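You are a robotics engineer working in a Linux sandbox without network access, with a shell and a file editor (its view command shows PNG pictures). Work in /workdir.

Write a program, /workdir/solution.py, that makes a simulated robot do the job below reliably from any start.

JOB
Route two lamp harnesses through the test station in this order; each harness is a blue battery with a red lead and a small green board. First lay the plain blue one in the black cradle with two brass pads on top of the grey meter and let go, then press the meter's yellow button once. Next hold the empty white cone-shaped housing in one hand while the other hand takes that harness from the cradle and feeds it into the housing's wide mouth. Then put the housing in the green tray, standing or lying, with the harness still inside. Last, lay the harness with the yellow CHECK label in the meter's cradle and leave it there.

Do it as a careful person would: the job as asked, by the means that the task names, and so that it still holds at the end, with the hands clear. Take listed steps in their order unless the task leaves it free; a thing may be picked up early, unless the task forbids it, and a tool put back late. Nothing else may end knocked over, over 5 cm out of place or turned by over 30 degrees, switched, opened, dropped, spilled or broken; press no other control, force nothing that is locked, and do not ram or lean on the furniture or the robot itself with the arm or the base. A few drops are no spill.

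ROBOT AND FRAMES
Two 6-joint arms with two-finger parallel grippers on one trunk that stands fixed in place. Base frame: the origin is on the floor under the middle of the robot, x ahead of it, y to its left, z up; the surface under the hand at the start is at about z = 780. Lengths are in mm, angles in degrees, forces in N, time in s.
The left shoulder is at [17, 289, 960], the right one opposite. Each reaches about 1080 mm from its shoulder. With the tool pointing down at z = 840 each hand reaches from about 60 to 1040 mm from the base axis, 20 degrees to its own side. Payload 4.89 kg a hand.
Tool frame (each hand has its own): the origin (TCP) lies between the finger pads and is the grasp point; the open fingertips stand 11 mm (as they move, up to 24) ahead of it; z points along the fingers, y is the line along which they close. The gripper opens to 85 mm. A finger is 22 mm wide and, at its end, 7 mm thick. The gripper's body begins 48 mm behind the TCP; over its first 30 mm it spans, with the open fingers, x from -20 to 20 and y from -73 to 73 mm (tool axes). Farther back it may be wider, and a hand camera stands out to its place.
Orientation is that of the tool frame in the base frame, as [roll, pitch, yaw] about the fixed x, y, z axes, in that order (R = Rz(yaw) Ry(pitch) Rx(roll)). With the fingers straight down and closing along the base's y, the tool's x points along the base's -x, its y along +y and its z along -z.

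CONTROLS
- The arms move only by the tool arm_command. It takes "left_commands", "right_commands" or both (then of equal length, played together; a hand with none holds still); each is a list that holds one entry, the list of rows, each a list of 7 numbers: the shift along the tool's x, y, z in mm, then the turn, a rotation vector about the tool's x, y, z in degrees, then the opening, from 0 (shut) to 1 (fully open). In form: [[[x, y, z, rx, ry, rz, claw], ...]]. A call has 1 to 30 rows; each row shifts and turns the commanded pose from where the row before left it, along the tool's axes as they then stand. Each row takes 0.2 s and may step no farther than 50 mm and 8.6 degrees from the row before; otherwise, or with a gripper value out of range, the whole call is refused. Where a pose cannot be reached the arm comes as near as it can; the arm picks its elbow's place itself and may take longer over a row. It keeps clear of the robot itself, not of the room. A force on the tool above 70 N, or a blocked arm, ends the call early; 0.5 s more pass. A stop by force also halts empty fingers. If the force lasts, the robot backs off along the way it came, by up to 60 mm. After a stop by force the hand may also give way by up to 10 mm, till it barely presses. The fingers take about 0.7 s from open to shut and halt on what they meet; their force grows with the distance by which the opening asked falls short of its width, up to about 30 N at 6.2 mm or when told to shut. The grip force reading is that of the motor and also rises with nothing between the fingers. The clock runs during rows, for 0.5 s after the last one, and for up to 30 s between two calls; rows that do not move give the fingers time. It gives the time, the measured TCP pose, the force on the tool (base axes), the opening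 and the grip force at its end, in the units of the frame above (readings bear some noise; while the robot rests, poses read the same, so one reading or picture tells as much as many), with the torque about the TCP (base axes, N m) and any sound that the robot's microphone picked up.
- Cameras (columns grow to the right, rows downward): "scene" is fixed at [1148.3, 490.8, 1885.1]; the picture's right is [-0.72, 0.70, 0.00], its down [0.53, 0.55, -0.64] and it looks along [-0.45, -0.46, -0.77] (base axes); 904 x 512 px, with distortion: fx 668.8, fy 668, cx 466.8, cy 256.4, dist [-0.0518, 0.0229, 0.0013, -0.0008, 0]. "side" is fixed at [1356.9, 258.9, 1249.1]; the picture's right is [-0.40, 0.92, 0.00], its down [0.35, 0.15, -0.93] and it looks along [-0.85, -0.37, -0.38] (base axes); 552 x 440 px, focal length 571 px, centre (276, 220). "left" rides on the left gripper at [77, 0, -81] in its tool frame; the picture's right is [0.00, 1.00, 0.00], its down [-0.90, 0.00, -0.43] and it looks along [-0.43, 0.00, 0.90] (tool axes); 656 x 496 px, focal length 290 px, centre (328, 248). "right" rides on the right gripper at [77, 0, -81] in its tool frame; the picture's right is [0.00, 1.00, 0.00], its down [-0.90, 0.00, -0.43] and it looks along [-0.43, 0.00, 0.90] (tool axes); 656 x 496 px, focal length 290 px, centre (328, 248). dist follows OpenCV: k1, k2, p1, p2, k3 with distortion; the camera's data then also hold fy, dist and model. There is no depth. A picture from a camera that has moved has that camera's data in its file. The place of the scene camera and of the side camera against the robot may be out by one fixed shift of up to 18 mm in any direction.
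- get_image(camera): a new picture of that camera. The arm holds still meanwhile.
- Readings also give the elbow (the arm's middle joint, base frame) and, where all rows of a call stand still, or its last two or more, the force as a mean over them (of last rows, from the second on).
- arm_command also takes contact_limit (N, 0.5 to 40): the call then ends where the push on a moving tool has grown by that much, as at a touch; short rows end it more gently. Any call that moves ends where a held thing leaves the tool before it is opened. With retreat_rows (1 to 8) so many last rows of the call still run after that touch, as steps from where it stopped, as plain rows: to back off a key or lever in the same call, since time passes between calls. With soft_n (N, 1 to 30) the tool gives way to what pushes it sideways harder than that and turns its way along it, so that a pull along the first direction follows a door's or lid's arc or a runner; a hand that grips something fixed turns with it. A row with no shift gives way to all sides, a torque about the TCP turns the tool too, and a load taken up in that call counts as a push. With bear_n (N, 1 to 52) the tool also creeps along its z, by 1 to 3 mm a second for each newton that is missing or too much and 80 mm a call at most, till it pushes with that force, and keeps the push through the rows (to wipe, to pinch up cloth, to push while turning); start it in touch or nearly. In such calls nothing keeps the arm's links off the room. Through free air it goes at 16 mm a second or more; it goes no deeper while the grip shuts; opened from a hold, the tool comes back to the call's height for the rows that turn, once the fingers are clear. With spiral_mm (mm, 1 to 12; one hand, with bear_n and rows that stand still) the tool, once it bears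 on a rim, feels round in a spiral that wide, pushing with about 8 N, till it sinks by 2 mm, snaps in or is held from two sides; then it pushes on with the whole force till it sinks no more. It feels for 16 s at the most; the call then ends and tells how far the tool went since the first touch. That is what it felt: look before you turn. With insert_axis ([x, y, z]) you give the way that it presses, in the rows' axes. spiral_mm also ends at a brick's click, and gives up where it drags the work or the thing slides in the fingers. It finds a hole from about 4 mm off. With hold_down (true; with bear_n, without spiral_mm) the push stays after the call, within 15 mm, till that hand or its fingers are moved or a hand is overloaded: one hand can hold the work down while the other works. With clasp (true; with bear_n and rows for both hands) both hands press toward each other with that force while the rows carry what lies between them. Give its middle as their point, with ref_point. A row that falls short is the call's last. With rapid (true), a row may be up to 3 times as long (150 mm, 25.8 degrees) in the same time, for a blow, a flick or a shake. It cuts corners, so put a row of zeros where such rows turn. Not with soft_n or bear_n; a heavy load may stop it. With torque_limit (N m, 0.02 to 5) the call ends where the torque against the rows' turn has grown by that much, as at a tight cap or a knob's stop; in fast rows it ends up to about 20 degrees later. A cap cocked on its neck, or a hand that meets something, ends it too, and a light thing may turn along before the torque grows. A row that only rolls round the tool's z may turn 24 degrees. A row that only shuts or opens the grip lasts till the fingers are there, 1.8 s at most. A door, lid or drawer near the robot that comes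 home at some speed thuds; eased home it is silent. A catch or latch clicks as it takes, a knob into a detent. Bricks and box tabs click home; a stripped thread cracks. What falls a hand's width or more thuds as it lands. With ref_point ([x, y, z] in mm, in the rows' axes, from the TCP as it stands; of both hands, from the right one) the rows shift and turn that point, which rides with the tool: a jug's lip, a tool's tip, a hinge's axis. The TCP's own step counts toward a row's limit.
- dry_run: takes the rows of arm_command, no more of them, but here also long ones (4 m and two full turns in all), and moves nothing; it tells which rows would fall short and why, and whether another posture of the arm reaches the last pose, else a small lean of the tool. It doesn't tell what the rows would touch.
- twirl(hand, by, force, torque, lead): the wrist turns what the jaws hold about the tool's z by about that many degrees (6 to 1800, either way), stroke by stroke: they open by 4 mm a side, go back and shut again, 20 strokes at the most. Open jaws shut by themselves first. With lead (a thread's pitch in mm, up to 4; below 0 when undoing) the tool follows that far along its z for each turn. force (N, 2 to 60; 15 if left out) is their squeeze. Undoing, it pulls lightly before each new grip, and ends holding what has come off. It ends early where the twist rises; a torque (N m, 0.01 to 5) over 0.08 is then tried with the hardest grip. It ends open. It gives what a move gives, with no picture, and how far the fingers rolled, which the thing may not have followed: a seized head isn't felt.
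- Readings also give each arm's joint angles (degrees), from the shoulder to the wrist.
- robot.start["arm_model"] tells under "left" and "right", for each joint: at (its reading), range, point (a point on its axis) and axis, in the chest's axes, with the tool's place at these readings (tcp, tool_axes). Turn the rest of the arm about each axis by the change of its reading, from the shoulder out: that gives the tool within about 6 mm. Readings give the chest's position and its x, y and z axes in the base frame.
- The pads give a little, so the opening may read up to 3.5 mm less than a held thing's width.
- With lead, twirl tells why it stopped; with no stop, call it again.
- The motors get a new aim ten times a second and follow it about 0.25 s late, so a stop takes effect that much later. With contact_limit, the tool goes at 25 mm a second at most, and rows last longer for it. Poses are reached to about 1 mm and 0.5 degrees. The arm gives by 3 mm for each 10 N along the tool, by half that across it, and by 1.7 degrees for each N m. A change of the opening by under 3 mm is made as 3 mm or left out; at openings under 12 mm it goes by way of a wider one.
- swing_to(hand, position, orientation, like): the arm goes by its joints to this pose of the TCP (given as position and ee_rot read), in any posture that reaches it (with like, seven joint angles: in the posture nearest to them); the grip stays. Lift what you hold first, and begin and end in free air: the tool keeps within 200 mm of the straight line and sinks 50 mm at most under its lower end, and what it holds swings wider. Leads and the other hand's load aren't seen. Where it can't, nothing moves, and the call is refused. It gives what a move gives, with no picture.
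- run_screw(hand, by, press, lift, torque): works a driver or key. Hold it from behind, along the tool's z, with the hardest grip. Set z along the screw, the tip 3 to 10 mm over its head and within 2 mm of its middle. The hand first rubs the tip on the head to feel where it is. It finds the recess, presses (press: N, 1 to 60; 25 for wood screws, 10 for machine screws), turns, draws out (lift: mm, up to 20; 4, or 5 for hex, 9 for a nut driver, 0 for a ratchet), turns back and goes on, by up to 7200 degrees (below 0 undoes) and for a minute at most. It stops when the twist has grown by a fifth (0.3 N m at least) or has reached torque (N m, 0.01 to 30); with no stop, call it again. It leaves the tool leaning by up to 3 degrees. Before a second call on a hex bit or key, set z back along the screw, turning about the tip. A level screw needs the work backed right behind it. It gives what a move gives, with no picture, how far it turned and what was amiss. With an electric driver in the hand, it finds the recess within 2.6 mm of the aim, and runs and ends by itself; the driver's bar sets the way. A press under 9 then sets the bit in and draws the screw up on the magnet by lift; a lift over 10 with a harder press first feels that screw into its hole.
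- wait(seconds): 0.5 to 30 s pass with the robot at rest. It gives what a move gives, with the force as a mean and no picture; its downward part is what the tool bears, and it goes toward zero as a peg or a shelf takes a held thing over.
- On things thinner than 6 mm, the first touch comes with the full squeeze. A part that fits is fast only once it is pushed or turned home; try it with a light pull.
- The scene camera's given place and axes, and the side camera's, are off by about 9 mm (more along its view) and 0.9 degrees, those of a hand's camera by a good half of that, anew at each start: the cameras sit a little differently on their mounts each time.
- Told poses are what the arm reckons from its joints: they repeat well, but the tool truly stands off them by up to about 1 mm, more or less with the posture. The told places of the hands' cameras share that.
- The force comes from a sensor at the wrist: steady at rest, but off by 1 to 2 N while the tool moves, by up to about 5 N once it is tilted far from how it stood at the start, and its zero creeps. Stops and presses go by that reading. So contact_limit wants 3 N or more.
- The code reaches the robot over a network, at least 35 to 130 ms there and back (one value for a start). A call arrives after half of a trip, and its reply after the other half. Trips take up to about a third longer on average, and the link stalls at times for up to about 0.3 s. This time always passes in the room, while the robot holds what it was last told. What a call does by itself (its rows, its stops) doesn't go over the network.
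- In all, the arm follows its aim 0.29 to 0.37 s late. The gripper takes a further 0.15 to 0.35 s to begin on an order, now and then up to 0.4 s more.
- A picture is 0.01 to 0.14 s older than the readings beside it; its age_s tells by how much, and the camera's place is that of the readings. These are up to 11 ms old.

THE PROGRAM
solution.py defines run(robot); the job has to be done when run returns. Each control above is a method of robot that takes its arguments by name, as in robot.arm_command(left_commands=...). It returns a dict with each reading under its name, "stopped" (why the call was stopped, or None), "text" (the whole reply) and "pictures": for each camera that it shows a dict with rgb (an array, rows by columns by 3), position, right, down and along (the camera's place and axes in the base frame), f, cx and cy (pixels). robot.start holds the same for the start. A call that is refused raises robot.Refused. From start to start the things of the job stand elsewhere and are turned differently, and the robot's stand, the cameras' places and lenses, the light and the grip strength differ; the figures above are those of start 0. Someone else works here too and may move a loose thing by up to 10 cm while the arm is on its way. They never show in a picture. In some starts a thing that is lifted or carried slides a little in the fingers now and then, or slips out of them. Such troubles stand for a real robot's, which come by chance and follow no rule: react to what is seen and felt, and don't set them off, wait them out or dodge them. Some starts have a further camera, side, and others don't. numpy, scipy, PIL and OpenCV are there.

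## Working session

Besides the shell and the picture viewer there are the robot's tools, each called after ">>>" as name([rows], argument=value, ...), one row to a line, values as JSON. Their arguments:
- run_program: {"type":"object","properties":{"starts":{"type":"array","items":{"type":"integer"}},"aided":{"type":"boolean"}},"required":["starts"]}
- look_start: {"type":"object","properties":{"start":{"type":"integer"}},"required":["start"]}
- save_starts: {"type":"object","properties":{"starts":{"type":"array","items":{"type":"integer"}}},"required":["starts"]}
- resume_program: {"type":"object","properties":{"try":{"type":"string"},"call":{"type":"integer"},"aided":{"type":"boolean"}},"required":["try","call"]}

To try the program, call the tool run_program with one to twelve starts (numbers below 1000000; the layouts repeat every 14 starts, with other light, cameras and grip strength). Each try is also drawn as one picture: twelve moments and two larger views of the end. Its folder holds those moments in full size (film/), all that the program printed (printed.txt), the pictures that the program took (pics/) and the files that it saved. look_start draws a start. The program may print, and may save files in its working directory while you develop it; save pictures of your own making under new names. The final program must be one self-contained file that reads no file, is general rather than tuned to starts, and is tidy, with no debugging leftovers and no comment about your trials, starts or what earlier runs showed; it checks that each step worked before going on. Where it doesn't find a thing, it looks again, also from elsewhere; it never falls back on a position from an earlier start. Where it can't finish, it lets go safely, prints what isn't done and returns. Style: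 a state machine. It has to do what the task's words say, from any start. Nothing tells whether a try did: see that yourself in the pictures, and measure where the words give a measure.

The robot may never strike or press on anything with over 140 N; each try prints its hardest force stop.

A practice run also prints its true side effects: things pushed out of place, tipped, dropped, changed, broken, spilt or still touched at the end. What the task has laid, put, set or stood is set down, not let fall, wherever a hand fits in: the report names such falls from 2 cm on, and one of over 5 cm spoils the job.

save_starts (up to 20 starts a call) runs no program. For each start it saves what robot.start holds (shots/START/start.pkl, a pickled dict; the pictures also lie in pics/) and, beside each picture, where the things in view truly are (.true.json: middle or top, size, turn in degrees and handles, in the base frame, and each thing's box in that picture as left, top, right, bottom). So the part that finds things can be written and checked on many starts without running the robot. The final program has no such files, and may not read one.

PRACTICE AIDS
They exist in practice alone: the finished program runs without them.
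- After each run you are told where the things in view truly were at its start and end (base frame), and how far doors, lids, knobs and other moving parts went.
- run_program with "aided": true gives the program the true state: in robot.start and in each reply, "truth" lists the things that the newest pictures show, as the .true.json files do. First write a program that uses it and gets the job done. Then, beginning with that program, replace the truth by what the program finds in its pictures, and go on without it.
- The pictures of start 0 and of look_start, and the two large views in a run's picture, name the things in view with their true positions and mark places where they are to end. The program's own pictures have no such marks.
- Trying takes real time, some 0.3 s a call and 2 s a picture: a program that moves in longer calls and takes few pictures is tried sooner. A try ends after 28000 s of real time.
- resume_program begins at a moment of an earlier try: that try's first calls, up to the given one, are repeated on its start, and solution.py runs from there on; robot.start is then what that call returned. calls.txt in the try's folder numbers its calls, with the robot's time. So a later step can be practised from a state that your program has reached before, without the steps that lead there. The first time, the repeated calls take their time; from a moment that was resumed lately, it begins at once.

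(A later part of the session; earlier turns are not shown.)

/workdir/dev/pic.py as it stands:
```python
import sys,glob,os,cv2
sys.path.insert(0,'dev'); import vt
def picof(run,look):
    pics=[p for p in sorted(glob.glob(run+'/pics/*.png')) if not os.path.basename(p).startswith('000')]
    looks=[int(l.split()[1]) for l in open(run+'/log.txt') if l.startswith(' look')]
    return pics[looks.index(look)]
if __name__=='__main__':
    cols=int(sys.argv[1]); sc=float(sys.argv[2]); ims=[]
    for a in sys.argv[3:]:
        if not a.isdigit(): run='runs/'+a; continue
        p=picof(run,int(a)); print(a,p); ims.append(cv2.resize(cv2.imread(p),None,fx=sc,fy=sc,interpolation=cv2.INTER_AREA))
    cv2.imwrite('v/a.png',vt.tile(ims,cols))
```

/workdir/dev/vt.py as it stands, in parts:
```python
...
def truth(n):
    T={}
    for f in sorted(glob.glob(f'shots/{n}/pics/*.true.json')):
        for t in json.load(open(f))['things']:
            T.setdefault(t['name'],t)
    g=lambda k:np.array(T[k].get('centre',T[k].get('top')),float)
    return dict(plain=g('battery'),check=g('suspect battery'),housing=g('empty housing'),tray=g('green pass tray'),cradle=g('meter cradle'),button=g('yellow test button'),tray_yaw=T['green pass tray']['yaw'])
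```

>>> run_program(starts=[300,301,302,303,304,305,306,307,308,309,310,311])

```text
start 300: the program ran to its end; ended at 230 s after 105 calls; force stops 0; side effects: none; picture: runs/015_start300/film.png
truly, at the start (base frame, mm): battery middle [688.0, 150.0, 789.0], turned -90.0 degrees; meter cradle top [955.0, 30.0, 836.0], turned -90.0 degrees; yellow test button middle [882.0, -15.0, 835.0], slid to -0.0 (shut 0.0, open 4.0); empty housing middle [868.0, 182.0, 816.0], turned 123.0 degrees; green pass tray top [743.0, -207.0, 784.0], turned -85.0 degrees; suspect battery middle [688.0, 270.0, 789.0], turned -90.0 degrees; driver board middle [668.0, 241.0, 782.0], turned to -0.0 degrees (shut 0.0, open 170.0); driver board middle [670.0, 127.0, 782.0], turned to -0.0 degrees (shut 0.0, open 170.0); green pass tray middle [743.0, -207.0, 805.0], turned -85.0 degrees; tester mains switch middle [873.0, 260.0, 812.0], turned to -24.0 degrees (shut -24.0, open 24.0)
truly, at the end (base frame, mm): battery middle [732.0, -205.0, 798.0], turned 88.0 degrees; meter cradle top [955.0, 30.0, 836.0], turned -90.0 degrees; yellow test button middle [882.0, -15.0, 835.0], slid to -0.0 (shut 0.0, open 4.0); empty housing middle [740.0, -204.0, 806.0], turned -100.0 degrees; green pass tray top [743.0, -207.0, 784.0], turned -85.0 degrees; suspect battery middle [945.0, 31.0, 845.0], turned -21.0 degrees; driver board middle [964.0, 3.0, 838.0], turned to -0.7 degrees (shut 0.0, open 170.0); green pass tray middle [743.0, -207.0, 805.0], turned -85.0 degrees; driver board middle [715.0, -188.0, 803.0], turned to -21.3 degrees (shut 0.0, open 170.0); battery lead middle [694.0, -183.0, 798.0], turned to 25.9 degrees (shut 0.0, open 110.0);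 battery lead middle [688.0, -186.0, 798.0], turned to -11.6 degrees (shut 0.0, open 110.0); battery lead middle [695.0, -200.0, 799.0], turned to 6.3 degrees (shut 0.0, open 110.0); battery lead middle [689.0, -194.0, 799.0], turned to -10.0 degrees (shut 0.0, open 110.0); tester mains switch middle [873.0, 260.0, 812.0], turned to -24.0 degrees (shut -24.0, open 24.0)
truly, parts that move: yellow test button slides from 0 (shut) to 4 (open) mm: -0 at the start, -0 to 4 on the way, -0 at the end; driver board turns from 0 (shut) to 170 (open) degrees: -0 at the start, -0 to -0 on the way, -0 at the end; driver board turns from 0 (shut) to 170 (open) degrees: -0 at the start, -0 to -0 on the way, -0 at the end; tester mains switch turns from -24 (shut) to 24 (open) degrees: -24 at the start, -24 to -24 on the way, -24 at the end; battery lead turns from 0 (shut) to 110 (open) degrees: 0.2 at the start, 0.2 to 0.2 on the way, 0.2 at the end; battery lead turns from 0 (shut) to 110 (open) degrees: -0 at the start, -0.1 to -0 on the way, -0.1 at the end; battery lead turns from 0 (shut) to 110 (open) degrees: 0.2 at the start, 0.2 to 0.2 on the way, 0.2 at the end; battery lead turns from 0 (shut) to 110 (open) degrees: -0 at the start, -0 to -0 on the way, -0 at the end
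The job is done.

start 301: the program ran to its end; ended at 250 s after 117 calls; force stops 0; side effects: none; picture: runs/015_start301/film.png
truly, at the start (base frame, mm): battery middle [638.0, 100.0, 789.0], turned -90.0 degrees; meter cradle top [905.0, -20.0, 836.0], turned -90.0 degrees; yellow test button middle [832.0, -65.0, 835.0], slid to -0.0 (shut 0.0, open 4.0); empty housing middle [661.0, -186.0, 816.0], turned -140.0 degrees; green pass tray top [416.0, -8.0, 784.0], turned 161.0 degrees; suspect battery middle [638.0, 220.0, 789.0], turned -90.0 degrees; driver board middle [618.0, 191.0, 782.0], turned to -0.0 degrees (shut 0.0, open 170.0); driver board middle [620.0, 77.0, 782.0], turned to -0.0 degrees (shut 0.0, open 170.0); green pass tray middle [416.0, -8.0, 805.0], turned 161.0 degrees
truly, at the end (base frame, mm): battery middle [410.0, -4.0, 798.0], turned 67.0 degrees; meter cradle top [905.0, -20.0, 836.0], turned -90.0 degrees; yellow test button middle [832.0, -65.0, 835.0], slid to -0.0 (shut 0.0, open 4.0); empty housing middle [413.0, -8.0, 806.0], turned 87.0 degrees; green pass tray top [416.0, -8.0, 784.0], turned 161.0 degrees; suspect battery middle [895.0, -22.0, 845.0], turned -15.0 degrees; battery lead middle [889.0, -59.0, 844.0], turned to 0.1 degrees (shut 0.0, open 110.0); battery lead middle [891.0, -67.0, 843.0], turned to -0.4 degrees (shut 0.0, open 110.0); driver board middle [918.0, -48.0, 837.0], turned to 0.0 degrees (shut 0.0, open 170.0); battery lead middle [908.0, -67.0, 841.0], turned to -0.2 degrees (shut 0.0, open 110.0); battery lead middle [900.0, -71.0, 842.0], turned to 0.1 degrees (shut 0.0, open 110.0); tester mains switch middle [823.0, 210.0, 812.0], turned to -24.0 degrees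 (shut -24.0, open 24.0); red air valve lever middle [905.0, 470.0, 885.0], turned to 0.0 degrees (shut 0.0, open 90.0); hand brush middle [1300.0, 149.0, 1059.0], turned -82.0 degrees
truly, parts that move: yellow test button slides from 0 (shut) to 4 (open) mm: -0 at the start, -0 to 3 on the way, -0 at the end; driver board turns from 0 (shut) to 170 (open) degrees: -0 at the start, -0 to -0 on the way, -0 at the end; driver board turns from 0 (shut) to 170 (open) degrees: -0 at the start, -0.4 to -0 on the way, 0 at the end; tester mains switch turns from -24 (shut) to 24 (open) degrees: -24 at the start, -24 to -24 on the way, -24 at the end; battery lead turns from 0 (shut) to 110 (open) degrees: -0 at the start, -0 to -0 on the way, 0 at the end; battery lead turns from 0 (shut) to 110 (open) degrees: 0.2 at the start, 0.2 to 0.3 on the way, 0.3 at the end; battery lead turns from 0 (shut) to 110 (open) degrees: -0 at the start, -0.4 to -0 on the way, -0.4 at the end; battery lead turns from 0 (shut) to 110 (open) degrees: -0 at the start, -0 to -0 on the way, -0 at the end
The job is done.

start 302: the program ran to its end; ended at 244 s after 116 calls; force stops 0; side effects: none; picture: runs/015_start302/film.png
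truly, at the start (base frame, mm): battery middle [738.0, 100.0, 789.0], turned -90.0 degrees; meter cradle top [1005.0, -20.0, 836.0], turned -90.0 degrees; yellow test button middle [932.0, -65.0, 835.0], slid to -0.0 (shut 0.0, open 4.0); empty housing middle [969.0, -158.0, 816.0], turned 72.0 degrees; green pass tray top [504.0, -63.0, 784.0], turned 25.0 degrees; suspect battery middle [738.0, 220.0, 789.0], turned -90.0 degrees; driver board middle [718.0, 191.0, 782.0], turned to -0.0 degrees (shut 0.0, open 170.0); green pass tray middle [504.0, -63.0, 805.0], turned 25.0 degrees; driver board middle [720.0, 77.0, 782.0], turned to -0.0 degrees (shut 0.0, open 170.0)
truly, at the end (base frame, mm): battery middle [498.0, -59.0, 798.0], turned 117.0 degrees; meter cradle top [1005.0, -20.0, 836.0], turned -90.0 degrees; yellow test button middle [932.0, -65.0, 835.0], slid to -0.0 (shut 0.0, open 4.0); empty housing middle [503.0, -58.0, 806.0], turned -15.0 degrees; green pass tray top [504.0, -63.0, 784.0], turned 25.0 degrees; suspect battery middle [1004.0, -22.0, 845.0], turned -46.0 degrees; battery lead middle [980.0, -51.0, 844.0], turned to 0.2 degrees (shut 0.0, open 110.0); battery lead middle [978.0, -59.0, 843.0], turned to -0.6 degrees (shut 0.0, open 110.0); driver board middle [1010.0, -55.0, 837.0], turned to 0.3 degrees (shut 0.0, open 170.0); battery lead middle [993.0, -67.0, 840.0], turned to 0.3 degrees (shut 0.0, open 110.0); battery lead middle [984.0, -67.0, 842.0], turned to 1.0 degrees (shut 0.0, open 110.0); tester mains switch middle [923.0, 210.0, 812.0], turned to -24.0 degrees (shut -24.0, open 24.0)
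truly, parts that move: yellow test button slides from 0 (shut) to 4 (open) mm: -0 at the start, -0 to 4 on the way, -0 at the end; driver board turns from 0 (shut) to 170 (open) degrees: -0 at the start, -0 to -0 on the way, -0 at the end; driver board turns from 0 (shut) to 170 (open) degrees: -0 at the start, -0 to -0 on the way, -0 at the end; tester mains switch turns from -24 (shut) to 24 (open) degrees: -24 at the start, -24 to -24 on the way, -24 at the end; battery lead turns from 0 (shut) to 110 (open) degrees: -0 at the start, -0.2 to -0 on the way, -0.2 at the end; battery lead turns from 0 (shut) to 110 (open) degrees: 0.2 at the start, 0.2 to 0.2 on the way, 0.2 at the end; battery lead turns from 0 (shut) to 110 (open) degrees: -0 at the start, -0 to -0 on the way, -0 at the end; battery lead turns from 0 (shut) to 110 (open) degrees: -0 at the start, -0 to -0 on the way, -0 at the end
The job is done.

start 303: the program ran to its end; ended at 220 s after 106 calls; force stops 0; side effects: none; picture: runs/015_start303/film.png
truly, at the start (base frame, mm): battery middle [688.0, 150.0, 789.0], turned -90.0 degrees; meter cradle top [955.0, 30.0, 836.0], turned -90.0 degrees; yellow test button middle [882.0, -15.0, 835.0], slid to -0.0 (shut 0.0, open 4.0); empty housing middle [718.0, -59.0, 816.0], turned 34.0 degrees; green pass tray top [409.0, -114.0, 784.0], turned 15.0 degrees; suspect battery middle [688.0, 270.0, 789.0], turned -90.0 degrees; green pass tray middle [409.0, -114.0, 805.0], turned 15.0 degrees; driver board middle [668.0, 241.0, 782.0], turned to -0.0 degrees (shut 0.0, open 170.0); driver board middle [670.0, 127.0, 782.0], turned to -0.0 degrees (shut 0.0, open 170.0)
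truly, at the end (base frame, mm): battery middle [407.0, -117.0, 798.0], turned 110.0 degrees; meter cradle top [955.0, 30.0, 836.0], turned -90.0 degrees; yellow test button middle [882.0, -15.0, 835.0], slid to -0.0 (shut 0.0, open 4.0); empty housing middle [412.0, -113.0, 806.0], turned -69.0 degrees; green pass tray top [409.0, -114.0, 784.0], turned 15.0 degrees; suspect battery middle [945.0, 29.0, 845.0], turned -21.0 degrees; battery lead middle [935.0, -6.0, 844.0], turned to -0.2 degrees (shut 0.0, open 110.0); battery lead middle [937.0, -15.0, 843.0], turned to -0.7 degrees (shut 0.0, open 110.0); driver board middle [965.0, 1.0, 837.0], turned to 0.0 degrees (shut 0.0, open 170.0); battery lead middle [953.0, -16.0, 841.0], turned to -0.1 degrees (shut 0.0, open 110.0); battery lead middle [945.0, -20.0, 842.0], turned to 0.1 degrees (shut 0.0, open 110.0); tester mains switch middle [873.0, 260.0, 812.0], turned to -24.0 degrees (shut -24.0, open 24.0)
truly, parts that move: yellow test button slides from 0 (shut) to 4 (open) mm: -0 at the start, -0 to 2.9 on the way, -0 at the end; driver board turns from 0 (shut) to 170 (open) degrees: -0 at the start, -0 to -0 on the way, -0 at the end; driver board turns from 0 (shut) to 170 (open) degrees: -0 at the start, -0 to -0 on the way, -0 at the end; tester mains switch turns from -24 (shut) to 24 (open) degrees: -24 at the start, -24 to -24 on the way, -24 at the end; battery lead turns from 0 (shut) to 110 (open) degrees: -0 at the start, -0 to -0 on the way, -0 at the end; battery lead turns from 0 (shut) to 110 (open) degrees: 0.2 at the start, 0.2 to 0.2 on the way, 0.2 at the end; battery lead turns from 0 (shut) to 110 (open) degrees: -0 at the start, -0 to -0 on the way, -0 at the end; battery lead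 turns from 0 (shut) to 110 (open) degrees: -0 at the start, -0 to -0 on the way, -0 at the end
The job is done.

start 304: the program ran to its end; ended at 181 s after 92 calls; force stops 0; side effects: none; picture: runs/015_start304/film.png
truly, at the start (base frame, mm): battery middle [638.0, 50.0, 789.0], turned -90.0 degrees; meter cradle top [905.0, -70.0, 836.0], turned -90.0 degrees; yellow test button middle [832.0, -115.0, 835.0], slid to -0.0 (shut 0.0, open 4.0); empty housing middle [770.0, -189.0, 816.0], turned -76.0 degrees; green pass tray top [383.0, -284.0, 784.0], turned 25.0 degrees; suspect battery middle [638.0, 170.0, 789.0], turned -90.0 degrees; driver board middle [618.0, 141.0, 782.0], turned to -0.0 degrees (shut 0.0, open 170.0); driver board middle [620.0, 27.0, 782.0], turned to -0.0 degrees (shut 0.0, open 170.0); tester mains switch middle [823.0, 160.0, 812.0], turned to -24.0 degrees (shut -24.0, open 24.0); red air valve lever middle [905.0, 420.0, 885.0], turned to 0.0 degrees (shut 0.0, open 90.0); green pass tray middle [383.0, -284.0, 805.0], turned 25.0 degrees
truly, at the end (base frame, mm): battery middle [623.0, -123.0, 794.0], turned -162.0 degrees; meter cradle top [905.0, -70.0, 836.0], turned -90.0 degrees; yellow test button middle [832.0, -115.0, 835.0], slid to -0.0 (shut 0.0, open 4.0); empty housing middle [620.0, -119.0, 802.0], turned -32.0 degrees; green pass tray top [383.0, -284.0, 784.0], turned 25.0 degrees; suspect battery middle [638.0, 170.0, 789.0], turned -90.0 degrees; driver board middle [614.0, -145.0, 805.0], turned to -4.8 degrees (shut 0.0, open 170.0); driver board middle [618.0, 141.0, 782.0], turned to -0.0 degrees (shut 0.0, open 170.0); green pass tray middle [383.0, -284.0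, 805.0], turned 25.0 degrees; tester mains switch middle [823.0, 160.0, 812.0], turned to -24.0 degrees (shut -24.0, open 24.0)
truly, parts that move: yellow test button slides from 0 (shut) to 4 (open) mm: -0 at the start, -0 to 4 on the way, -0 at the end; driver board turns from 0 (shut) to 170 (open) degrees: -0 at the start, -0 to -0 on the way, -0 at the end; driver board turns from 0 (shut) to 170 (open) degrees: -0 at the start, -0 to -0 on the way, -0 at the end; tester mains switch turns from -24 (shut) to 24 (open) degrees: -24 at the start, -24 to -24 on the way, -24 at the end; red air valve lever turns from 0 (shut) to 90 (open) degrees: 0 at the start, 0 to 0 on the way, 0 at the end; battery lead turns from 0 (shut) to 110 (open) degrees: -0 at the start, -0 to 0.5 on the way, 0.5 at the end; battery lead turns from 0 (shut) to 110 (open) degrees: 0.2 at the start, 0.2 to 0.2 on the way, 0.2 at the end; battery lead turns from 0 (shut) to 110 (open) degrees: -0 at the start, -0 to -0 on the way, -0 at the end
STOW: no way for the right arm to make room
STOW: no way for the right arm to make room
STOW: no way for the right arm to make room
STOW: no way for the right arm to make room
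STOW: no way for the right arm to make room
STOW: no way for the right arm to make room
STOW: no way for the right arm to make room
STOW: no way for the right arm to make room
STOW: no way for the right arm to make room
STOW: no way for the right arm to make room
STOW: no way for the right arm to make room
STOW: no way for the right arm to make room
STOW: no way for the right arm to make room
Not done: putting the housing in the tray, laying the CHECK harness in the cradle

start 305: the program ran to its end; ended at 214 s after 98 calls; force stops 0; side effects: none; picture: runs/015_start305/film.png
truly, at the start (base frame, mm): battery middle [688.0, 100.0, 789.0], turned -90.0 degrees; meter cradle top [955.0, -20.0, 836.0], turned -90.0 degrees; yellow test button middle [882.0, -65.0, 835.0], slid to -0.0 (shut 0.0, open 4.0); empty housing middle [807.0, 118.0, 816.0], turned -25.0 degrees; green pass tray top [462.0, -122.0, 784.0], turned 118.0 degrees; suspect battery middle [688.0, 220.0, 789.0], turned -90.0 degrees; driver board middle [668.0, 191.0, 782.0], turned to -0.0 degrees (shut 0.0, open 170.0); press ram middle [826.0, 704.0, 1079.0], slid to 0.0 (shut 0.0, open 105.0); green pass tray middle [462.0, -122.0, 805.0], turned 118.0 degrees; red air valve lever middle [955.0, 470.0, 885.0], turned to 0.0 degrees (shut 0.0, open 90.0); tester mains switch middle [873.0, 210.0, 812.0], turned to -24.0 degrees (shut -24.0, open 24.0); driver board middle [670.0, 77.0, 782.0], turned to -0.0 degrees (shut 0.0, open 170.0); thin nylon block middle [755.0, 722.0, 840.0], turned -78.0 degrees
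truly, at the end (base frame, mm): battery middle [464.0, -113.0, 798.0], turned 28.0 degrees; meter cradle top [955.0, -20.0, 836.0], turned -90.0 degrees; yellow test button middle [882.0, -65.0, 835.0], slid to -0.0 (shut 0.0, open 4.0); empty housing middle [468.0, -123.0, 806.0], turned -165.0 degrees; green pass tray top [462.0, -122.0, 784.0], turned 118.0 degrees; suspect battery middle [945.0, -19.0, 845.0], turned -15.0 degrees; driver board middle [968.0, -45.0, 837.0], turned to -0.0 degrees (shut 0.0, open 170.0); tester mains switch middle [873.0, 210.0, 812.0], turned to -24.0 degrees (shut -24.0, open 24.0)
truly, parts that move: yellow test button slides from 0 (shut) to 4 (open) mm: -0 at the start, -0 to 4 on the way, -0 at the end; driver board turns from 0 (shut) to 170 (open) degrees: -0 at the start, -0 to -0 on the way, -0 at the end; press ram slides from 0 (shut) to 105 (open) mm: 0 at the start, 0 to 0 on the way, 0 at the end; red air valve lever turns from 0 (shut) to 90 (open) degrees: 0 at the start, 0 to 0 on the way, 0 at the end; tester mains switch turns from -24 (shut) to 24 (open) degrees: -24 at the start, -24 to -24 on the way, -24 at the end; driver board turns from 0 (shut) to 170 (open) degrees: -0 at the start, -0 to -0 on the way, -0 at the end; battery lead turns from 0 (shut) to 110 (open) degrees: 0.2 at the start, -0.2 to 0.2 on the way, -0.1 at the end; battery lead turns from 0 (shut) to 110 (open) degrees: -0 at the start, -0 to -0 on the way, -0 at the end
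The job is done.

start 306: the program ran to its end; ended at 239 s after 121 calls; force stops 0; side effects: none; picture: runs/015_start306/film.png
truly, at the start (base frame, mm): battery middle [738.0, 100.0, 789.0], turned -90.0 degrees; meter cradle top [1005.0, -20.0, 836.0], turned -90.0 degrees; yellow test button middle [932.0, -65.0, 835.0], slid to -0.0 (shut 0.0, open 4.0); empty housing middle [773.0, -18.0, 816.0], turned -6.0 degrees; green pass tray top [475.0, -101.0, 784.0], turned 81.0 degrees; suspect battery middle [738.0, 220.0, 789.0], turned -90.0 degrees; driver board middle [718.0, 191.0, 782.0], turned to -0.0 degrees (shut 0.0, open 170.0); green pass tray middle [475.0, -101.0, 805.0], turned 81.0 degrees; driver board middle [720.0, 77.0, 782.0], turned to -0.0 degrees (shut 0.0, open 170.0)
truly, at the end (base frame, mm): battery middle [475.0, -114.0, 798.0], turned 171.0 degrees; meter cradle top [1005.0, -20.0, 836.0], turned -90.0 degrees; yellow test button middle [932.0, -65.0, 835.0], slid to -0.0 (shut 0.0, open 4.0); empty housing middle [476.0, -103.0, 806.0], turned -20.0 degrees; green pass tray top [475.0, -101.0, 784.0], turned 81.0 degrees; suspect battery middle [1004.0, -20.0, 845.0], turned -45.0 degrees; driver board middle [1011.0, -54.0, 837.0], turned to -0.0 degrees (shut 0.0, open 170.0); tester mains switch middle [923.0, 210.0, 812.0], turned to -24.0 degrees (shut -24.0, open 24.0); sprung thread contact middle [1000.0, 256.0, 871.0], slid to -0.0 (shut 0.0, open 4.0)
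truly, parts that move: yellow test button slides from 0 (shut) to 4 (open) mm: -0 at the start, -0 to 4 on the way, -0 at the end; driver board turns from 0 (shut) to 170 (open) degrees: -0 at the start, -0 to -0 on the way, -0 at the end; driver board turns from 0 (shut) to 170 (open) degrees: -0 at the start, -0 to -0 on the way, -0 at the end; tester mains switch turns from -24 (shut) to 24 (open) degrees: -24 at the start, -24 to -24 on the way, -24 at the end; sprung thread contact slides from 0 (shut) to 4 (open) mm: -0 at the start, -0 to -0 on the way, -0 at the end; battery lead turns from 0 (shut) to 110 (open) degrees: 0.2 at the start, 0.2 to 0.3 on the way, 0.3 at the end; battery lead turns from 0 (shut) to 110 (open) degrees: 0 at the start, 0 to 0 on the way, 0 at the end; battery lead turns from 0 (shut) to 110 (open) degrees: -0 at the start, -0.1 to -0 on the way, -0.1 at the end
STOW: something is under the housing
The job is done.

start 307: the program ran to its end; ended at 212 s after 100 calls; force stops 0; side effects: none; picture: runs/015_start307/film.png
truly, at the start (base frame, mm): battery middle [738.0, 100.0, 789.0], turned -90.0 degrees; meter cradle top [1005.0, -20.0, 836.0], turned -90.0 degrees; yellow test button middle [932.0, -65.0, 835.0], slid to -0.0 (shut 0.0, open 4.0); empty housing middle [536.0, 42.0, 816.0], turned -13.0 degrees; green pass tray top [645.0, -117.0, 784.0], turned -88.0 degrees; suspect battery middle [738.0, 220.0, 789.0], turned -90.0 degrees; green pass tray middle [645.0, -117.0, 805.0], turned -88.0 degrees; driver board middle [718.0, 191.0, 782.0], turned to -0.0 degrees (shut 0.0, open 170.0)
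truly, at the end (base frame, mm): battery middle [646.0, -126.0, 800.0], turned -173.0 degrees; meter cradle top [1005.0, -20.0, 836.0], turned -90.0 degrees; yellow test button middle [932.0, -65.0, 835.0], slid to -0.0 (shut 0.0, open 4.0); empty housing middle [642.0, -120.0, 806.0], turned -7.0 degrees; green pass tray top [645.0, -117.0, 784.0], turned -88.0 degrees; suspect battery middle [1004.0, -22.0, 845.0], turned -45.0 degrees; battery lead middle [981.0, -51.0, 844.0], turned to 0.0 degrees (shut 0.0, open 110.0); battery lead middle [979.0, -59.0, 843.0], turned to -0.0 degrees (shut 0.0, open 110.0); driver board middle [1011.0, -55.0, 837.0], turned to -0.1 degrees (shut 0.0, open 170.0); battery lead middle [993.0, -67.0, 840.0], turned to -0.1 degrees (shut 0.0, open 110.0); battery lead middle [984.0, -67.0, 841.0], turned to 0.2 degrees (shut 0.0, open 110.0); sprung thread contact middle [1000.0, 256.0, 871.0], slid to -0.0 (shut 0.0, open 4.0); tester mains switch middle [923.0, 210.0, 812.0], turned to -24.0 degrees (shut -24.0, open 24.0); green pass tray middle [645.0, -117.0, 805.0], turned -88.0 degrees; battery lead middle [645.0, -163.0, 801.0], turned to 12.3 degrees (shut 0.0, open 110.0); battery lead middle [640.0, -169.0, 801.0], turned to -6.9 degrees (shut 0.0, open 110.0)
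truly, parts that move: yellow test button slides from 0 (shut) to 4 (open) mm: -0 at the start, -0 to 4 on the way, -0 at the end; driver board turns from 0 (shut) to 170 (open) degrees: -0 at the start, -0.1 to -0 on the way, -0.1 at the end; driver board turns from 0 (shut) to 170 (open) degrees: -0 at the start, -0 to -0 on the way, -0 at the end; tester mains switch turns from -24 (shut) to 24 (open) degrees: -24 at the start, -24 to -24 on the way, -24 at the end; sprung thread contact slides from 0 (shut) to 4 (open) mm: -0 at the start, -0 to -0 on the way, -0 at the end; driver board turns from 0 (shut) to 170 (open) degrees: -0 at the start, -0.1 to -0 on the way, -0.1 at the end; battery lead turns from 0 (shut) to 110 (open) degrees: -0 at the start, -0 to 0.7 on the way, 0.7 at the end; battery lead turns from 0 (shut) to 110 (open) degrees: 0.2 at the start, 0.2 to 0.2 on the way, 0.2 at the end
The job is done.

start 308: the program ran to its end; ended at 216 s after 106 calls; force stops 0; side effects: none; picture: runs/015_start308/film.png
truly, at the start (base frame, mm): battery middle [688.0, 50.0, 789.0], turned -90.0 degrees; meter cradle top [955.0, -70.0, 836.0], turned -90.0 degrees; yellow test button middle [882.0, -115.0, 835.0], slid to -0.0 (shut 0.0, open 4.0); empty housing middle [633.0, -223.0, 816.0], turned 130.0 degrees; green pass tray top [457.0, -70.0, 784.0], turned -94.0 degrees; suspect battery middle [688.0, 170.0, 789.0], turned -90.0 degrees; driver board middle [668.0, 141.0, 782.0], turned to -0.0 degrees (shut 0.0, open 170.0); driver board middle [670.0, 27.0, 782.0], turned to -0.0 degrees (shut 0.0, open 170.0); green pass tray middle [457.0, -70.0, 805.0], turned -94.0 degrees
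truly, at the end (base frame, mm): battery middle [454.0, -81.0, 798.0], turned 179.0 degrees; meter cradle top [955.0, -70.0, 836.0], turned -90.0 degrees; yellow test button middle [882.0, -115.0, 835.0], slid to -0.0 (shut 0.0, open 4.0); empty housing middle [453.0, -70.0, 806.0], turned 159.0 degrees; green pass tray top [457.0, -70.0, 784.0], turned -94.0 degrees; suspect battery middle [945.0, -69.0, 845.0], turned -15.0 degrees; driver board middle [968.0, -95.0, 837.0], turned to -0.0 degrees (shut 0.0, open 170.0); press ram middle [826.0, 654.0, 1079.0], slid to 0.0 (shut 0.0, open 105.0); tester mains switch middle [873.0, 160.0, 812.0], turned to -24.0 degrees (shut -24.0, open 24.0); thin nylon block middle [755.0, 672.0, 840.0], turned -78.0 degrees; sprung thread contact middle [950.0, 206.0, 871.0], slid to -0.0 (shut 0.0, open 4.0); green press button middle [746.0, 759.0, 857.0], slid to -0.0 (shut 0.0, open 5.0)
truly, parts that move: yellow test button slides from 0 (shut) to 4 (open) mm: -0 at the start, -0 to 4 on the way, -0 at the end; driver board turns from 0 (shut) to 170 (open) degrees: -0 at the start, -0 to -0 on the way, -0 at the end; driver board turns from 0 (shut) to 170 (open) degrees: -0 at the start, -0.2 to -0 on the way, -0.2 at the end; tester mains switch turns from -24 (shut) to 24 (open) degrees: -24 at the start, -24 to -24 on the way, -24 at the end; sprung thread contact slides from 0 (shut) to 4 (open) mm: -0 at the start, -0 to -0 on the way, -0 at the end; battery lead turns from 0 (shut) to 110 (open) degrees: -0 at the start, -0.1 to -0 on the way, -0.1 at the end; battery lead turns from 0 (shut) to 110 (open) degrees: 0.2 at the start, 0.2 to 0.2 on the way, 0.2 at the end; battery lead turns from 0 (shut) to 110 (open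) degrees: -0 at the start, -0 to 0.2 on the way, 0.2 at the end
The job is done.

start 309: the program ran to its end; ended at 212 s after 102 calls; force stops 0; side effects: none; picture: runs/015_start309/film.png
truly, at the start (base frame, mm): battery middle [738.0, 100.0, 789.0], turned -90.0 degrees; meter cradle top [1005.0, -20.0, 836.0], turned -90.0 degrees; yellow test button middle [932.0, -65.0, 835.0], slid to -0.0 (shut 0.0, open 4.0); empty housing middle [685.0, 31.0, 816.0], turned -144.0 degrees; green pass tray top [446.0, -196.0, 784.0], turned -13.0 degrees; suspect battery middle [738.0, 220.0, 789.0], turned -90.0 degrees; green pass tray middle [446.0, -196.0, 805.0], turned -13.0 degrees; driver board middle [718.0, 191.0, 782.0], turned to -0.0 degrees (shut 0.0, open 170.0); driver board middle [720.0, 77.0, 782.0], turned to -0.0 degrees (shut 0.0, open 170.0)
truly, at the end (base frame, mm): battery middle [442.0, -189.0, 798.0], turned 75.0 degrees; meter cradle top [1005.0, -20.0, 836.0], turned -90.0 degrees; yellow test button middle [932.0, -65.0, 835.0], slid to -0.0 (shut 0.0, open 4.0); empty housing middle [454.0, -192.0, 806.0], turned 84.0 degrees; green pass tray top [446.0, -196.0, 784.0], turned -13.0 degrees; suspect battery middle [1004.0, -23.0, 845.0], turned -46.0 degrees; battery lead middle [979.0, -52.0, 844.0], turned to 0.4 degrees (shut 0.0, open 110.0); battery lead middle [977.0, -60.0, 843.0], turned to 0.3 degrees (shut 0.0, open 110.0); driver board middle [1009.0, -57.0, 837.0], turned to -0.1 degrees (shut 0.0, open 170.0); battery lead middle [991.0, -68.0, 840.0], turned to 0.1 degrees (shut 0.0, open 110.0); battery lead middle [982.0, -68.0, 841.0], turned to -0.2 degrees (shut 0.0, open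 110.0); tester mains switch middle [923.0, 210.0, 812.0], turned to -24.0 degrees (shut -24.0, open 24.0)
truly, parts that move: yellow test button slides from 0 (shut) to 4 (open) mm: -0 at the start, -0 to 3.4 on the way, -0 at the end; driver board turns from 0 (shut) to 170 (open) degrees: -0 at the start, -0 to -0 on the way, -0 at the end; driver board turns from 0 (shut) to 170 (open) degrees: -0 at the start, -0 to -0 on the way, -0 at the end; tester mains switch turns from -24 (shut) to 24 (open) degrees: -24 at the start, -24 to -24 on the way, -24 at the end; battery lead turns from 0 (shut) to 110 (open) degrees: -0 at the start, -0.1 to -0 on the way, -0.1 at the end; battery lead turns from 0 (shut) to 110 (open) degrees: -0 at the start, -0.2 to -0 on the way, -0.2 at the end; battery lead turns from 0 (shut) to 110 (open) degrees: 0.2 at the start, 0.2 to 0.2 on the way, 0.2 at the end; battery lead turns from 0 (shut) to 110 (open) degrees: -0 at the start, -0 to -0 on the way, 0 at the end
The job is done.

start 310: the program ran to its end; ended at 219 s after 102 calls; force stops 0; side effects: none; picture: runs/015_start310/film.png
truly, at the start (base frame, mm): battery middle [738.0, 100.0, 789.0], turned -90.0 degrees; meter cradle top [1005.0, -20.0, 836.0], turned -90.0 degrees; yellow test button middle [932.0, -65.0, 835.0], slid to -0.0 (shut 0.0, open 4.0); empty housing middle [811.0, -79.0, 816.0], turned -180.0 degrees; green pass tray top [518.0, -40.0, 784.0], turned 41.0 degrees; suspect battery middle [738.0, 220.0, 789.0], turned -90.0 degrees; driver board middle [718.0, 191.0, 782.0], turned to -0.0 degrees (shut 0.0, open 170.0); green pass tray middle [518.0, -40.0, 805.0], turned 41.0 degrees; driver board middle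 [720.0, 77.0, 782.0], turned to -0.0 degrees (shut 0.0, open 170.0)
truly, at the end (base frame, mm): battery middle [506.0, -37.0, 798.0], turned 127.0 degrees; meter cradle top [1005.0, -20.0, 836.0], turned -90.0 degrees; yellow test button middle [932.0, -65.0, 835.0], slid to -0.0 (shut 0.0, open 4.0); empty housing middle [515.0, -33.0, 806.0], turned 127.0 degrees; green pass tray top [518.0, -40.0, 784.0], turned 41.0 degrees; suspect battery middle [1004.0, -20.0, 845.0], turned -44.0 degrees; battery lead middle [978.0, -58.0, 843.0], turned to -1.6 degrees (shut 0.0, open 110.0); driver board middle [1011.0, -54.0, 838.0], turned to -1.0 degrees (shut 0.0, open 170.0); tester mains switch middle [923.0, 210.0, 812.0], turned to -24.0 degrees (shut -24.0, open 24.0)
truly, parts that move: yellow test button slides from 0 (shut) to 4 (open) mm: -0 at the start, -0 to 4 on the way, -0 at the end; driver board turns from 0 (shut) to 170 (open) degrees: -0 at the start, -0.6 to -0 on the way, -0.6 at the end; driver board turns from 0 (shut) to 170 (open) degrees: -0 at the start, -0 to -0 on the way, -0 at the end; tester mains switch turns from -24 (shut) to 24 (open) degrees: -24 at the start, -24 to -24 on the way, -24 at the end; battery lead turns from 0 (shut) to 110 (open) degrees: -0 at the start, -0 to -0 on the way, -0 at the end; battery lead turns from 0 (shut) to 110 (open) degrees: 0.2 at the start, 0.2 to 0.2 on the way, 0.2 at the end; battery lead turns from 0 (shut) to 110 (open) degrees: -0 at the start, -0 to -0 on the way, -0 at the end; battery lead turns from 0 (shut) to 110 (open) degrees: -0 at the start, -0 to -0 on the way, -0 at the end
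The job is done.

start 311: the program ran to its end; ended at 209 s after 100 calls; force stops 0; side effects: none; picture: runs/015_start311/film.png
truly, at the start (base frame, mm): battery middle [688.0, 50.0, 789.0], turned -90.0 degrees; meter cradle top [955.0, -70.0, 836.0], turned -90.0 degrees; yellow test button middle [882.0, -115.0, 835.0], slid to -0.0 (shut 0.0, open 4.0); empty housing middle [573.0, 48.0, 816.0], turned 49.0 degrees; green pass tray top [527.0, -320.0, 784.0], turned 89.0 degrees; suspect battery middle [688.0, 170.0, 789.0], turned -90.0 degrees; green pass tray middle [527.0, -320.0, 805.0], turned 89.0 degrees; driver board middle [668.0, 141.0, 782.0], turned to -0.0 degrees (shut 0.0, open 170.0); driver board middle [670.0, 27.0, 782.0], turned to -0.0 degrees (shut 0.0, open 170.0)
truly, at the end (base frame, mm): battery middle [524.0, -322.0, 798.0], turned 94.0 degrees; meter cradle top [955.0, -70.0, 836.0], turned -90.0 degrees; yellow test button middle [882.0, -115.0, 835.0], slid to -0.0 (shut 0.0, open 4.0); empty housing middle [528.0, -321.0, 806.0], turned -75.0 degrees; green pass tray top [527.0, -320.0, 784.0], turned 89.0 degrees; suspect battery middle [945.0, -70.0, 845.0], turned -15.0 degrees; battery lead middle [940.0, -106.0, 844.0], turned to 0.4 degrees (shut 0.0, open 110.0); battery lead middle [942.0, -115.0, 843.0], turned to -0.4 degrees (shut 0.0, open 110.0); driver board middle [968.0, -95.0, 837.0], turned to -0.0 degrees (shut 0.0, open 170.0); battery lead middle [959.0, -114.0, 841.0], turned to -0.2 degrees (shut 0.0, open 110.0); battery lead middle [951.0, -119.0, 842.0], turned to 0.1 degrees (shut 0.0, open 110.0); tester mains switch middle [873.0, 160.0, 812.0], turned to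 -24.0 degrees (shut -24.0, open 24.0); press ram middle [826.0, 654.0, 1079.0], slid to 0.0 (shut 0.0, open 105.0); hand brush middle [1350.0, 99.0, 1059.0], turned -82.0 degrees
truly, parts that move: yellow test button slides from 0 (shut) to 4 (open) mm: -0 at the start, -0 to 4 on the way, -0 at the end; driver board turns from 0 (shut) to 170 (open) degrees: -0 at the start, -0 to -0 on the way, -0 at the end; driver board turns from 0 (shut) to 170 (open) degrees: -0 at the start, -0 to -0 on the way, -0 at the end; tester mains switch turns from -24 (shut) to 24 (open) degrees: -24 at the start, -24 to -24 on the way, -24 at the end; battery lead turns from 0 (shut) to 110 (open) degrees: -0 at the start, -0 to -0 on the way, -0 at the end; battery lead turns from 0 (shut) to 110 (open) degrees: 0.2 at the start, 0.2 to 0.2 on the way, 0.2 at the end; battery lead turns from 0 (shut) to 110 (open) degrees: -0 at the start, -0 to -0 on the way, -0 at the end; battery lead turns from 0 (shut) to 110 (open) degrees: -0 at the start, -0 to -0 on the way, -0 at the end
The job is done.
```

```bash
cd /workdir; cat dev/vt.py | head -40; ls shots | tr '\n' ' '; echo; python - <<'E'
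import sys; sys.path.insert(0,'dev')
import vt, os, numpy as np
np.set_printoptions(precision=0,suppress=True)
for n in sorted(map(int,os.listdir('shots')),key=lambda n:(n%14,n)):
    try:
        T=vt.truth(n); print(n%14,n,T['cradle'][:2],T['housing'][:2],T['tray'][:2],T['tray_yaw'])
    except Exception as e: print(n,e)
E
```

```text
import numpy as np, cv2, json
np.set_printoptions(precision=1, suppress=True, linewidth=160)
def load(f):
    f=f[:-4] if f.endswith('.png') else f
    c=json.load(open(f+'.json')); c={k:(np.array(v,float) if isinstance(v,list) else v) for k,v in c.items()}
    c['rgb']=cv2.imread(f+'.png')[:,:,::-1].copy(); return c
def proj(c,P):
    d=np.asarray(P,float)-c['position']; z=d@c['along']; x=d@c['right']/z; y=d@c['down']/z
    if 'dist' in c:
        k1,k2,p1,p2,k3=c['dist']; r=x*x+y*y; g=1+k1*r+k2*r*r+k3*r**3
        x,y=x*g+2*p1*x*y+p2*(r+2*x*x),y*g+p1*(r+2*y*y)+2*p2*x*y
    return np.stack([c['cx']+c['f']*x,c['cy']+c.get('fy',c['f'])*y],-1)
def ray(c,u,v):
    return c['along']+c['right']*(u-c['cx'])/c['f']+c['down']*(v-c['cy'])/c['f']
def hit(c,u,v,z):
    d=ray(c,u,v); return c['position']+d*(z-c['position'][2])/d[2]
def rect(c,o,a,b,ha,hb,s,grid=10):
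    o,a,b=map(lambda v:np.array(v,float),(o,a,b))
    A,B=np.meshgrid(np.arange(-ha*s,ha*s+1)/s,np.arange(-hb*s,hb*s+1)/s)
    uv=proj(c,o+A[...,None]*a+B[...,None]*b).astype(np.float32)-0.5
    im=cv2.remap(np.ascontiguousarray(c['rgb'][:,:,::-1]),uv[...,0],uv[...,1],cv2.INTER_CUBIC)
    if grid:
        for i in range(-(ha//grid)*grid,ha+1,grid):
            for j in range(-(hb//grid)*grid,hb+1,grid):
                cv2.circle(im,(int((i+ha)*s),int((j+hb)*s)),2 if i==0 and j==0 else 1,(0,0,255),-1)
    return im
def tile(ims,cols):
    h=max(i.shape[0] for i in ims); w=max(i.shape[1] for i in ims); rows=(len(ims)+cols-1)//cols
    S=np.zeros((rows*h,cols*w,3),np.uint8)
    for k,i in enumerate(ims):
        r,c=divmod(k,cols); S[r*h:r*h+i.shape[0],c*w:c*w+i.shape[1]]=i
    return S
import glob
def truth(n):
    T={}
    for f in sorted(glob.glob(f'shots/{n}/pics/*.true.json')):
        for t in json.load(open(f))['things']:
            T.setdefault(t['name'],t)
    g=lambda k:np.array(T[k].get('centre',T[k].get('top')),float)
    return dict(plain=g('battery'),check=g('suspect battery'),housing=g('empty housing'),tray=g('green pass tray'),cradle=g('meter cradle'),button=g('yellow test button'),tray_yaw=T['green pass tray']['yaw'])
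0 1 10 11 12 13 14 15 16 17 18 19 2 20 21 22 23 24 25 26 27 28 29 3 30 31 32 33 34 35 36 37 38 39 4 40 41 42 43 44 45 46 47 48 49 5 50 51 52 53 6 7 8 9 
0 0 [955. -70.] [ 633. -223.] [457. -70.] -94.0
0 14 [955. -70.] [ 633. -223.] [457. -70.] -94.0
0 28 [955. -70.] [ 633. -223.] [457. -70.] -94.0
0 42 [955. -70.] [ 633. -223.] [457. -70.] -94.0
1 1 [1005.  -20.] [685.  31.] [ 446. -196.] -13.0
1 15 [1005.  -20.] [685.  31.] [ 446. -196.] -13.0
1 29 [1005.  -20.] [685.  31.] [ 446. -196.] -13.0
1 43 [1005.  -20.] [685.  31.] [ 446. -196.] -13.0
2 2 [1005.  -20.] [811. -79.] [518. -40.] 41.0
2 16 [1005.  -20.] [811. -79.] [518. -40.] 41.0
2 30 [1005.  -20.] [811. -79.] [518. -40.] 41.0
2 44 [1005.  -20.] [811. -79.] [518. -40.] 41.0
3 3 [955. -70.] [573.  48.] [ 527. -320.] 89.0
3 17 [955. -70.] [573.  48.] [ 527. -320.] 89.0
3 31 [955. -70.] [573.  48.] [ 527. -320.] 89.0
3 45 [955. -70.] [573.  48.] [ 527. -320.] 89.0
4 4 [1005.   30.] [ 761. -229.] [ 447. -159.] -179.0
4 18 [1005.   30.] [ 761. -229.] [ 447. -159.] -179.0
4 32 [1005.   30.] [ 761. -229.] [ 447. -159.] -179.0
4 46 [1005.   30.] [ 761. -229.] [ 447. -159.] -179.0
5 5 [905.  30.] [717.  65.] [ 445. -184.] 44.0
5 19 [905.  30.] [717.  65.] [ 445. -184.] 44.0
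5 33 [905.  30.] [717.  65.] [ 445. -184.] 44.0
5 47 [905.  30.] [717.  65.] [ 445. -184.] 44.0
6 6 [955.  30.] [868. 182.] [ 743. -207.] -85.0
6 20 [955.  30.] [868. 182.] [ 743. -207.] -85.0
6 34 [955.  30.] [868. 182.] [ 743. -207.] -85.0
6 48 [955.  30.] [868. 182.] [ 743. -207.] -85.0
7 7 [905. -20.] [ 661. -186.] [416.  -8.] 161.0
7 21 [905. -20.] [ 661. -186.] [416.  -8.] 161.0
7 35 [905. -20.] [ 661. -186.] [416.  -8.] 161.0
7 49 [905. -20.] [ 661. -186.] [416.  -8.] 161.0
8 8 [1005.  -20.] [ 969. -158.] [504. -63.] 25.0
8 22 [1005.  -20.] [ 969. -158.] [504. -63.] 25.0
8 36 [1005.  -20.] [ 969. -158.] [504. -63.] 25.0
8 50 [1005.  -20.] [ 969. -158.] [504. -63.] 25.0
9 9 [955.  30.] [718. -59.] [ 409. -114.] 15.0
9 23 [955.  30.] [718. -59.] [ 409. -114.] 15.0
9 37 [955.  30.] [718. -59.] [ 409. -114.] 15.0
9 51 [955.  30.] [718. -59.] [ 409. -114.] 15.0
10 10 [905. -70.] [ 770. -189.] [ 383. -284.] 25.0
10 24 [905. -70.] [ 770. -189.] [ 383. -284.] 25.0
10 38 [905. -70.] [ 770. -189.] [ 383. -284.] 25.0
10 52 [905. -70.] [ 770. -189.] [ 383. -284.] 25.0
11 11 [955. -20.] [807. 118.] [ 462. -122.] 118.0
11 25 [955. -20.] [807. 118.] [ 462. -122.] 118.0
11 39 [955. -20.] [807. 118.] [ 462. -122.] 118.0
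11 53 [955. -20.] [807. 118.] [ 462. -122.] 118.0
12 12 [1005.  -20.] [773. -18.] [ 475. -101.] 81.0
12 26 [1005.  -20.] [773. -18.] [ 475. -101.] 81.0
12 40 [1005.  -20.] [773. -18.] [ 475. -101.] 81.0
13 13 [1005.  -20.] [536.  42.] [ 645. -117.] -88.0
13 27 [1005.  -20.] [536.  42.] [ 645. -117.] -88.0
13 41 [1005.  -20.] [536.  42.] [ 645. -117.] -88.0
```

```bash
cd /workdir; cat v/mock30.txt; echo; awk '/^FEED/,0' runs/015_start304/log.txt | cut -c1-220 | head -40; echo ----; awk '/^STOW/,/^PICK_SUS/' runs/015_start306/log.txt | cut -c1-250
```

```text
22 housing [12] r0/45 r50/45 Hr40 r60/55 Hl-60 [-18] r50/45 l120/19 [12] r0/45 r45/45 sim 151s calls 70 sep 6 cpu 4s  
28 plain [12] l0/0 l0/0 [-18] r40/45 r75/45 Hl-80 [-18] r75/45 l-0/19 [12] r0/45 r75/45 sim 154s calls 71 sep 6 cpu 5s  
36 plain [12] l0/0 l0/0 [12] r40/45 r50/45 Hr40 r60/55 Hl-60 [-18] r50/45 l120/19 [12] r0/45 r45/45 sim 169s calls 82 sep 6 cpu 6s  
40 plain [12] l0/0 l0/0 [12] r40/45 r50/45 Hl-70 [-18] r50/45 l-15/19 [12] r0/45 r45/45 sim 156s calls 73 sep 6 cpu 5s  
50 suspect [12] r0/45 r50/45 Hr40 r60/55 Hl-60 [-18] r50/45 l120/19 [12] r3/45 r45/45 sim 151s calls 70 sep 6 cpu 4s  
64 tray [12] r0/45 r50/45 Hr40 r60/55 Hl-60 [-18] r50/45 l90/19 [12] r0/45 r45/45 sim 152s calls 70 sep 6 cpu 5s  

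FEED
 look 55 left
    held housing [-27.7   0.   16. ] -> [-27.7   0.   16. ] turn 0.0 gap 62.8
 look 56 right
    held plain [ 5.1  0.  33.8] -> [ 5.1  0.  33.8] turn 0.0 gap 18.4
  at left [620.9  -2.6 883.6] az-80 q [ 10.  36. 110. 172.  40. 122.]
  at right [ 647.  -116.9  959.2] az100 q [   0.   25.   95.  110.   46. -104.]
 look 59 left
    held housing [-27.7   0.   16. ] -> [-27.1   0.   15.9] turn 0.0 gap 62.8
 look 60 right
    held plain [ 5.1  0.  33.8] -> [ 5.1  0.  33.8] turn 0.0 gap 18.4
  feel right {'contact_limit': 3.0} at [630.  -19.4 903.5] goal [630.2 -19.  900.3] F [ 0.6 -2.1 -1.9] stopped in row 30 (right hand): the force on the tool change [] 134.6
  grip right 25 24.8 0.0
 look 67 left
    held housing [-27.1   0.   15.9] -> [-27.1   0.   15.9] turn 0.0 gap 62.8
    blue in 0.368
STOW
!! Setback('no way for the right arm to make room')
RECOVER
  grip right 37.2 37.2 0.1
STOW
!! Setback('no way for the right arm to make room')
RECOVER
  grip right 49.2 49.2 0.1
STOW
!! Setback('no way for the right arm to make room')
RECOVER
  grip right 61.2 61.2 0.0
STOW
!! Setback('no way for the right arm to make room')
RECOVER
  grip right 73.2 73.2 0.1
STOW
!! Setback('no way for the right arm to make room')
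RECOVER
STOW
!! Setback('no way for the right arm to make room')
RECOVER
STOW
!! Setback('no way for the right arm to make room')
----
STOW
  at left [ 426.1 -167.4  883. ] az75 q [ 52.  40.  72. 101. 105. 129.]
 look 68 left
    held housing [-27.5   0.   16.2] -> [-27.5   0.   16.2] turn 0.0 gap 63.1
    tray 0.82 --; suspect 0.10 --
    tray there -0.0
  at right [ 378.1 -137.  1011.8] az0 q [  27.  -14.  126.  126.   97. -154.]
 look 72 right
    tray 0.81 --
 look 73 scene
    tray 0.83 [ 436.9 -138.5] 173
  at left [ 436.7 -170.   881.7] az90 q [ 51.  43.  67.  95. 102. 142.]
 look 76 left
    held housing [-27.5   0.   16.2] -> [-27.5   0.   16.2] turn 0.0 gap 62.4
    tray 0.85 --; suspect 0.00 --
  feel left {'contact_limit': 6.0} at [ 437.4 -169.   856.7] goal [ 436.9 -169.7  824.9] F [ 0.3 -0.9 -2.7] stopped in row 8 (left hand): the force on the tool changed  [] 156.6
!! Setback('something is under the housing')
RECOVER
STOW
  at left [ 437.6 -169.3  883.6] az90 q [ 50.  43.  67.  95. 102. 142.]
 look 81 left
    held housing [-27.5   0.   16.2] -> [-27.5   0.   16.2] turn 0.0 gap 62.4
    tray 0.88 --; suspect 0.00 --
    tray there -0.03
  at right [ 380.2 -138.1 1011.9] az0 q [  27.  -14.  126.  126.   97. -154.]
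 look 84 right
    tray 0.80 --
 look 85 scene
    tray 0.73 --
  at right [ 583.3    0.5 1011.5] az0 q [  30.   20.   90.  123.   98. -151.]
 look 88 right
    tray 0.98 [ 477.  -100.7] 171
  at left [ 469.9 -131.7  883.5] az75 q [ 48.  39.  74. 103. 106. 124.]
 look 91 left
    held housing [-27.5   0.   16.2] -> [-27.5   0.   16.2] turn 0.0 gap 62.4
    tray 1.00 --; suspect 0.20 --
  feel left {'contact_limit': 6.0} at [ 469.  -131.2  824.2] goal [ 468.9 -130.9  824.9] F [ 0.6 -0.4 -1.7] None [] 180.0
  feel left {'contact_limit': 3.0} at [ 468.4 -131.8  809.7] goal [ 468.9 -130.9  804.9] F [ 0.6 -0.4 -1.1] stopped in row 12 (left hand): the force on the tool changed [] 183.1
 look 98 left
    housing 0.78 [ 477.6 -103.8  806.3] az-107 el16
    blue in 0.46
PICK_SUSPECT
```

```bash
cd /workdir; head -24 runs/015_start306/log.txt | cut -c1-330; python dev/pic.py 3 0.75 015_start306 68 72 73 76 84 88
```

```text
SURVEY
 look 1 scene
    meter 0.94 [979.  -48.4] 0.2 b[904.1 -95.7]; tester 1.00 [973.7 223.4] 89; tray 0.90 [ 434.4 -136.9] 172; housing 0.70 [741.7 -48.5 816. ] az0 el90; plain 0.85 [707.3  72.1 789. ] az-3 el0 s1 w32; suspect 0.85 [707.5 195.  789. ] az4 el0 s1 w36
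 look 2 left
  cal True [ 2.6 -0.9  5.6 -0.3  0.2 -0.5]
 look 3 left
    meter 0.61 --; tester 0.72 [1011.5  246.2] 90; tray 0.97 --; housing 0.34 --; plain 0.74 [740.   97.1 789. ] az-0 el0 s1 w30; suspect 0.74 [740.7 217.2 789. ] az1 el0 s1 w37
 look 4 right
  cal True [-2.4  4.1 -0.3  0.1 -0.3 -0.2]
 look 5 right
    meter 0.28 --; tester 0.29 --; tray 0.56 --; housing 0.79 [771.3 -19.2 816. ] az0 el90; plain 0.74 [738.   98.4 789. ] az3 el0 s1 w31; suspect 0.74 [738.3 217.9 789. ] az3 el0 s1 w37
  at right [ 927.4 -133.2  945. ] az75 q [  2.  57.  41. 107.  62. 110.]
 look 7 right
    meter 0.88 [1004.7  -19.8] 0.1 b[931.8 -64.5]; tester 0.00 --; housing 0.64 [773.3 -17.3 816. ] az0 el90
PICK_PLAIN
  at right [740.6  98.1 875. ] az3 q [  34.   51.   79.  170.  112. -156.]
 look 10 right
    tray 0.00 --; housing 0.85 [773.4 -16.4 816. ] az0 el90; plain 0.82 [738.2 100.1 789. ] az0 el0 s1 w30; suspect 0.84 --
  grip right 32.0 32.4 0.1
  feel right {'contact_limit': 6.0} at [741.3 100.1 817.5] goal [741.1 100.1 817.6] F [-0.7 -0.9  0.8] None [] 31.6
  feel right {'contact_limit': 3.0} at [741.  100.1 804. ] goal [741.1 100.1 797.6] F [-0.7 -0.3  0.3] stopped in row 13 (right hand): the force on the tool change [] 34.8
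  grip right 0.0 18.5 37.9
LAY_PLAIN
  at right [1005.7  -17.5  931.9] az50 q [  9.  71.  28. 136.  63. 149.]
68 runs/015_start306/pics/087_left.png
72 runs/015_start306/pics/092_right.png
73 runs/015_start306/pics/093_scene.png
76 runs/015_start306/pics/096_left.png
84 runs/015_start306/pics/106_right.png
88 runs/015_start306/pics/110_right.png
```

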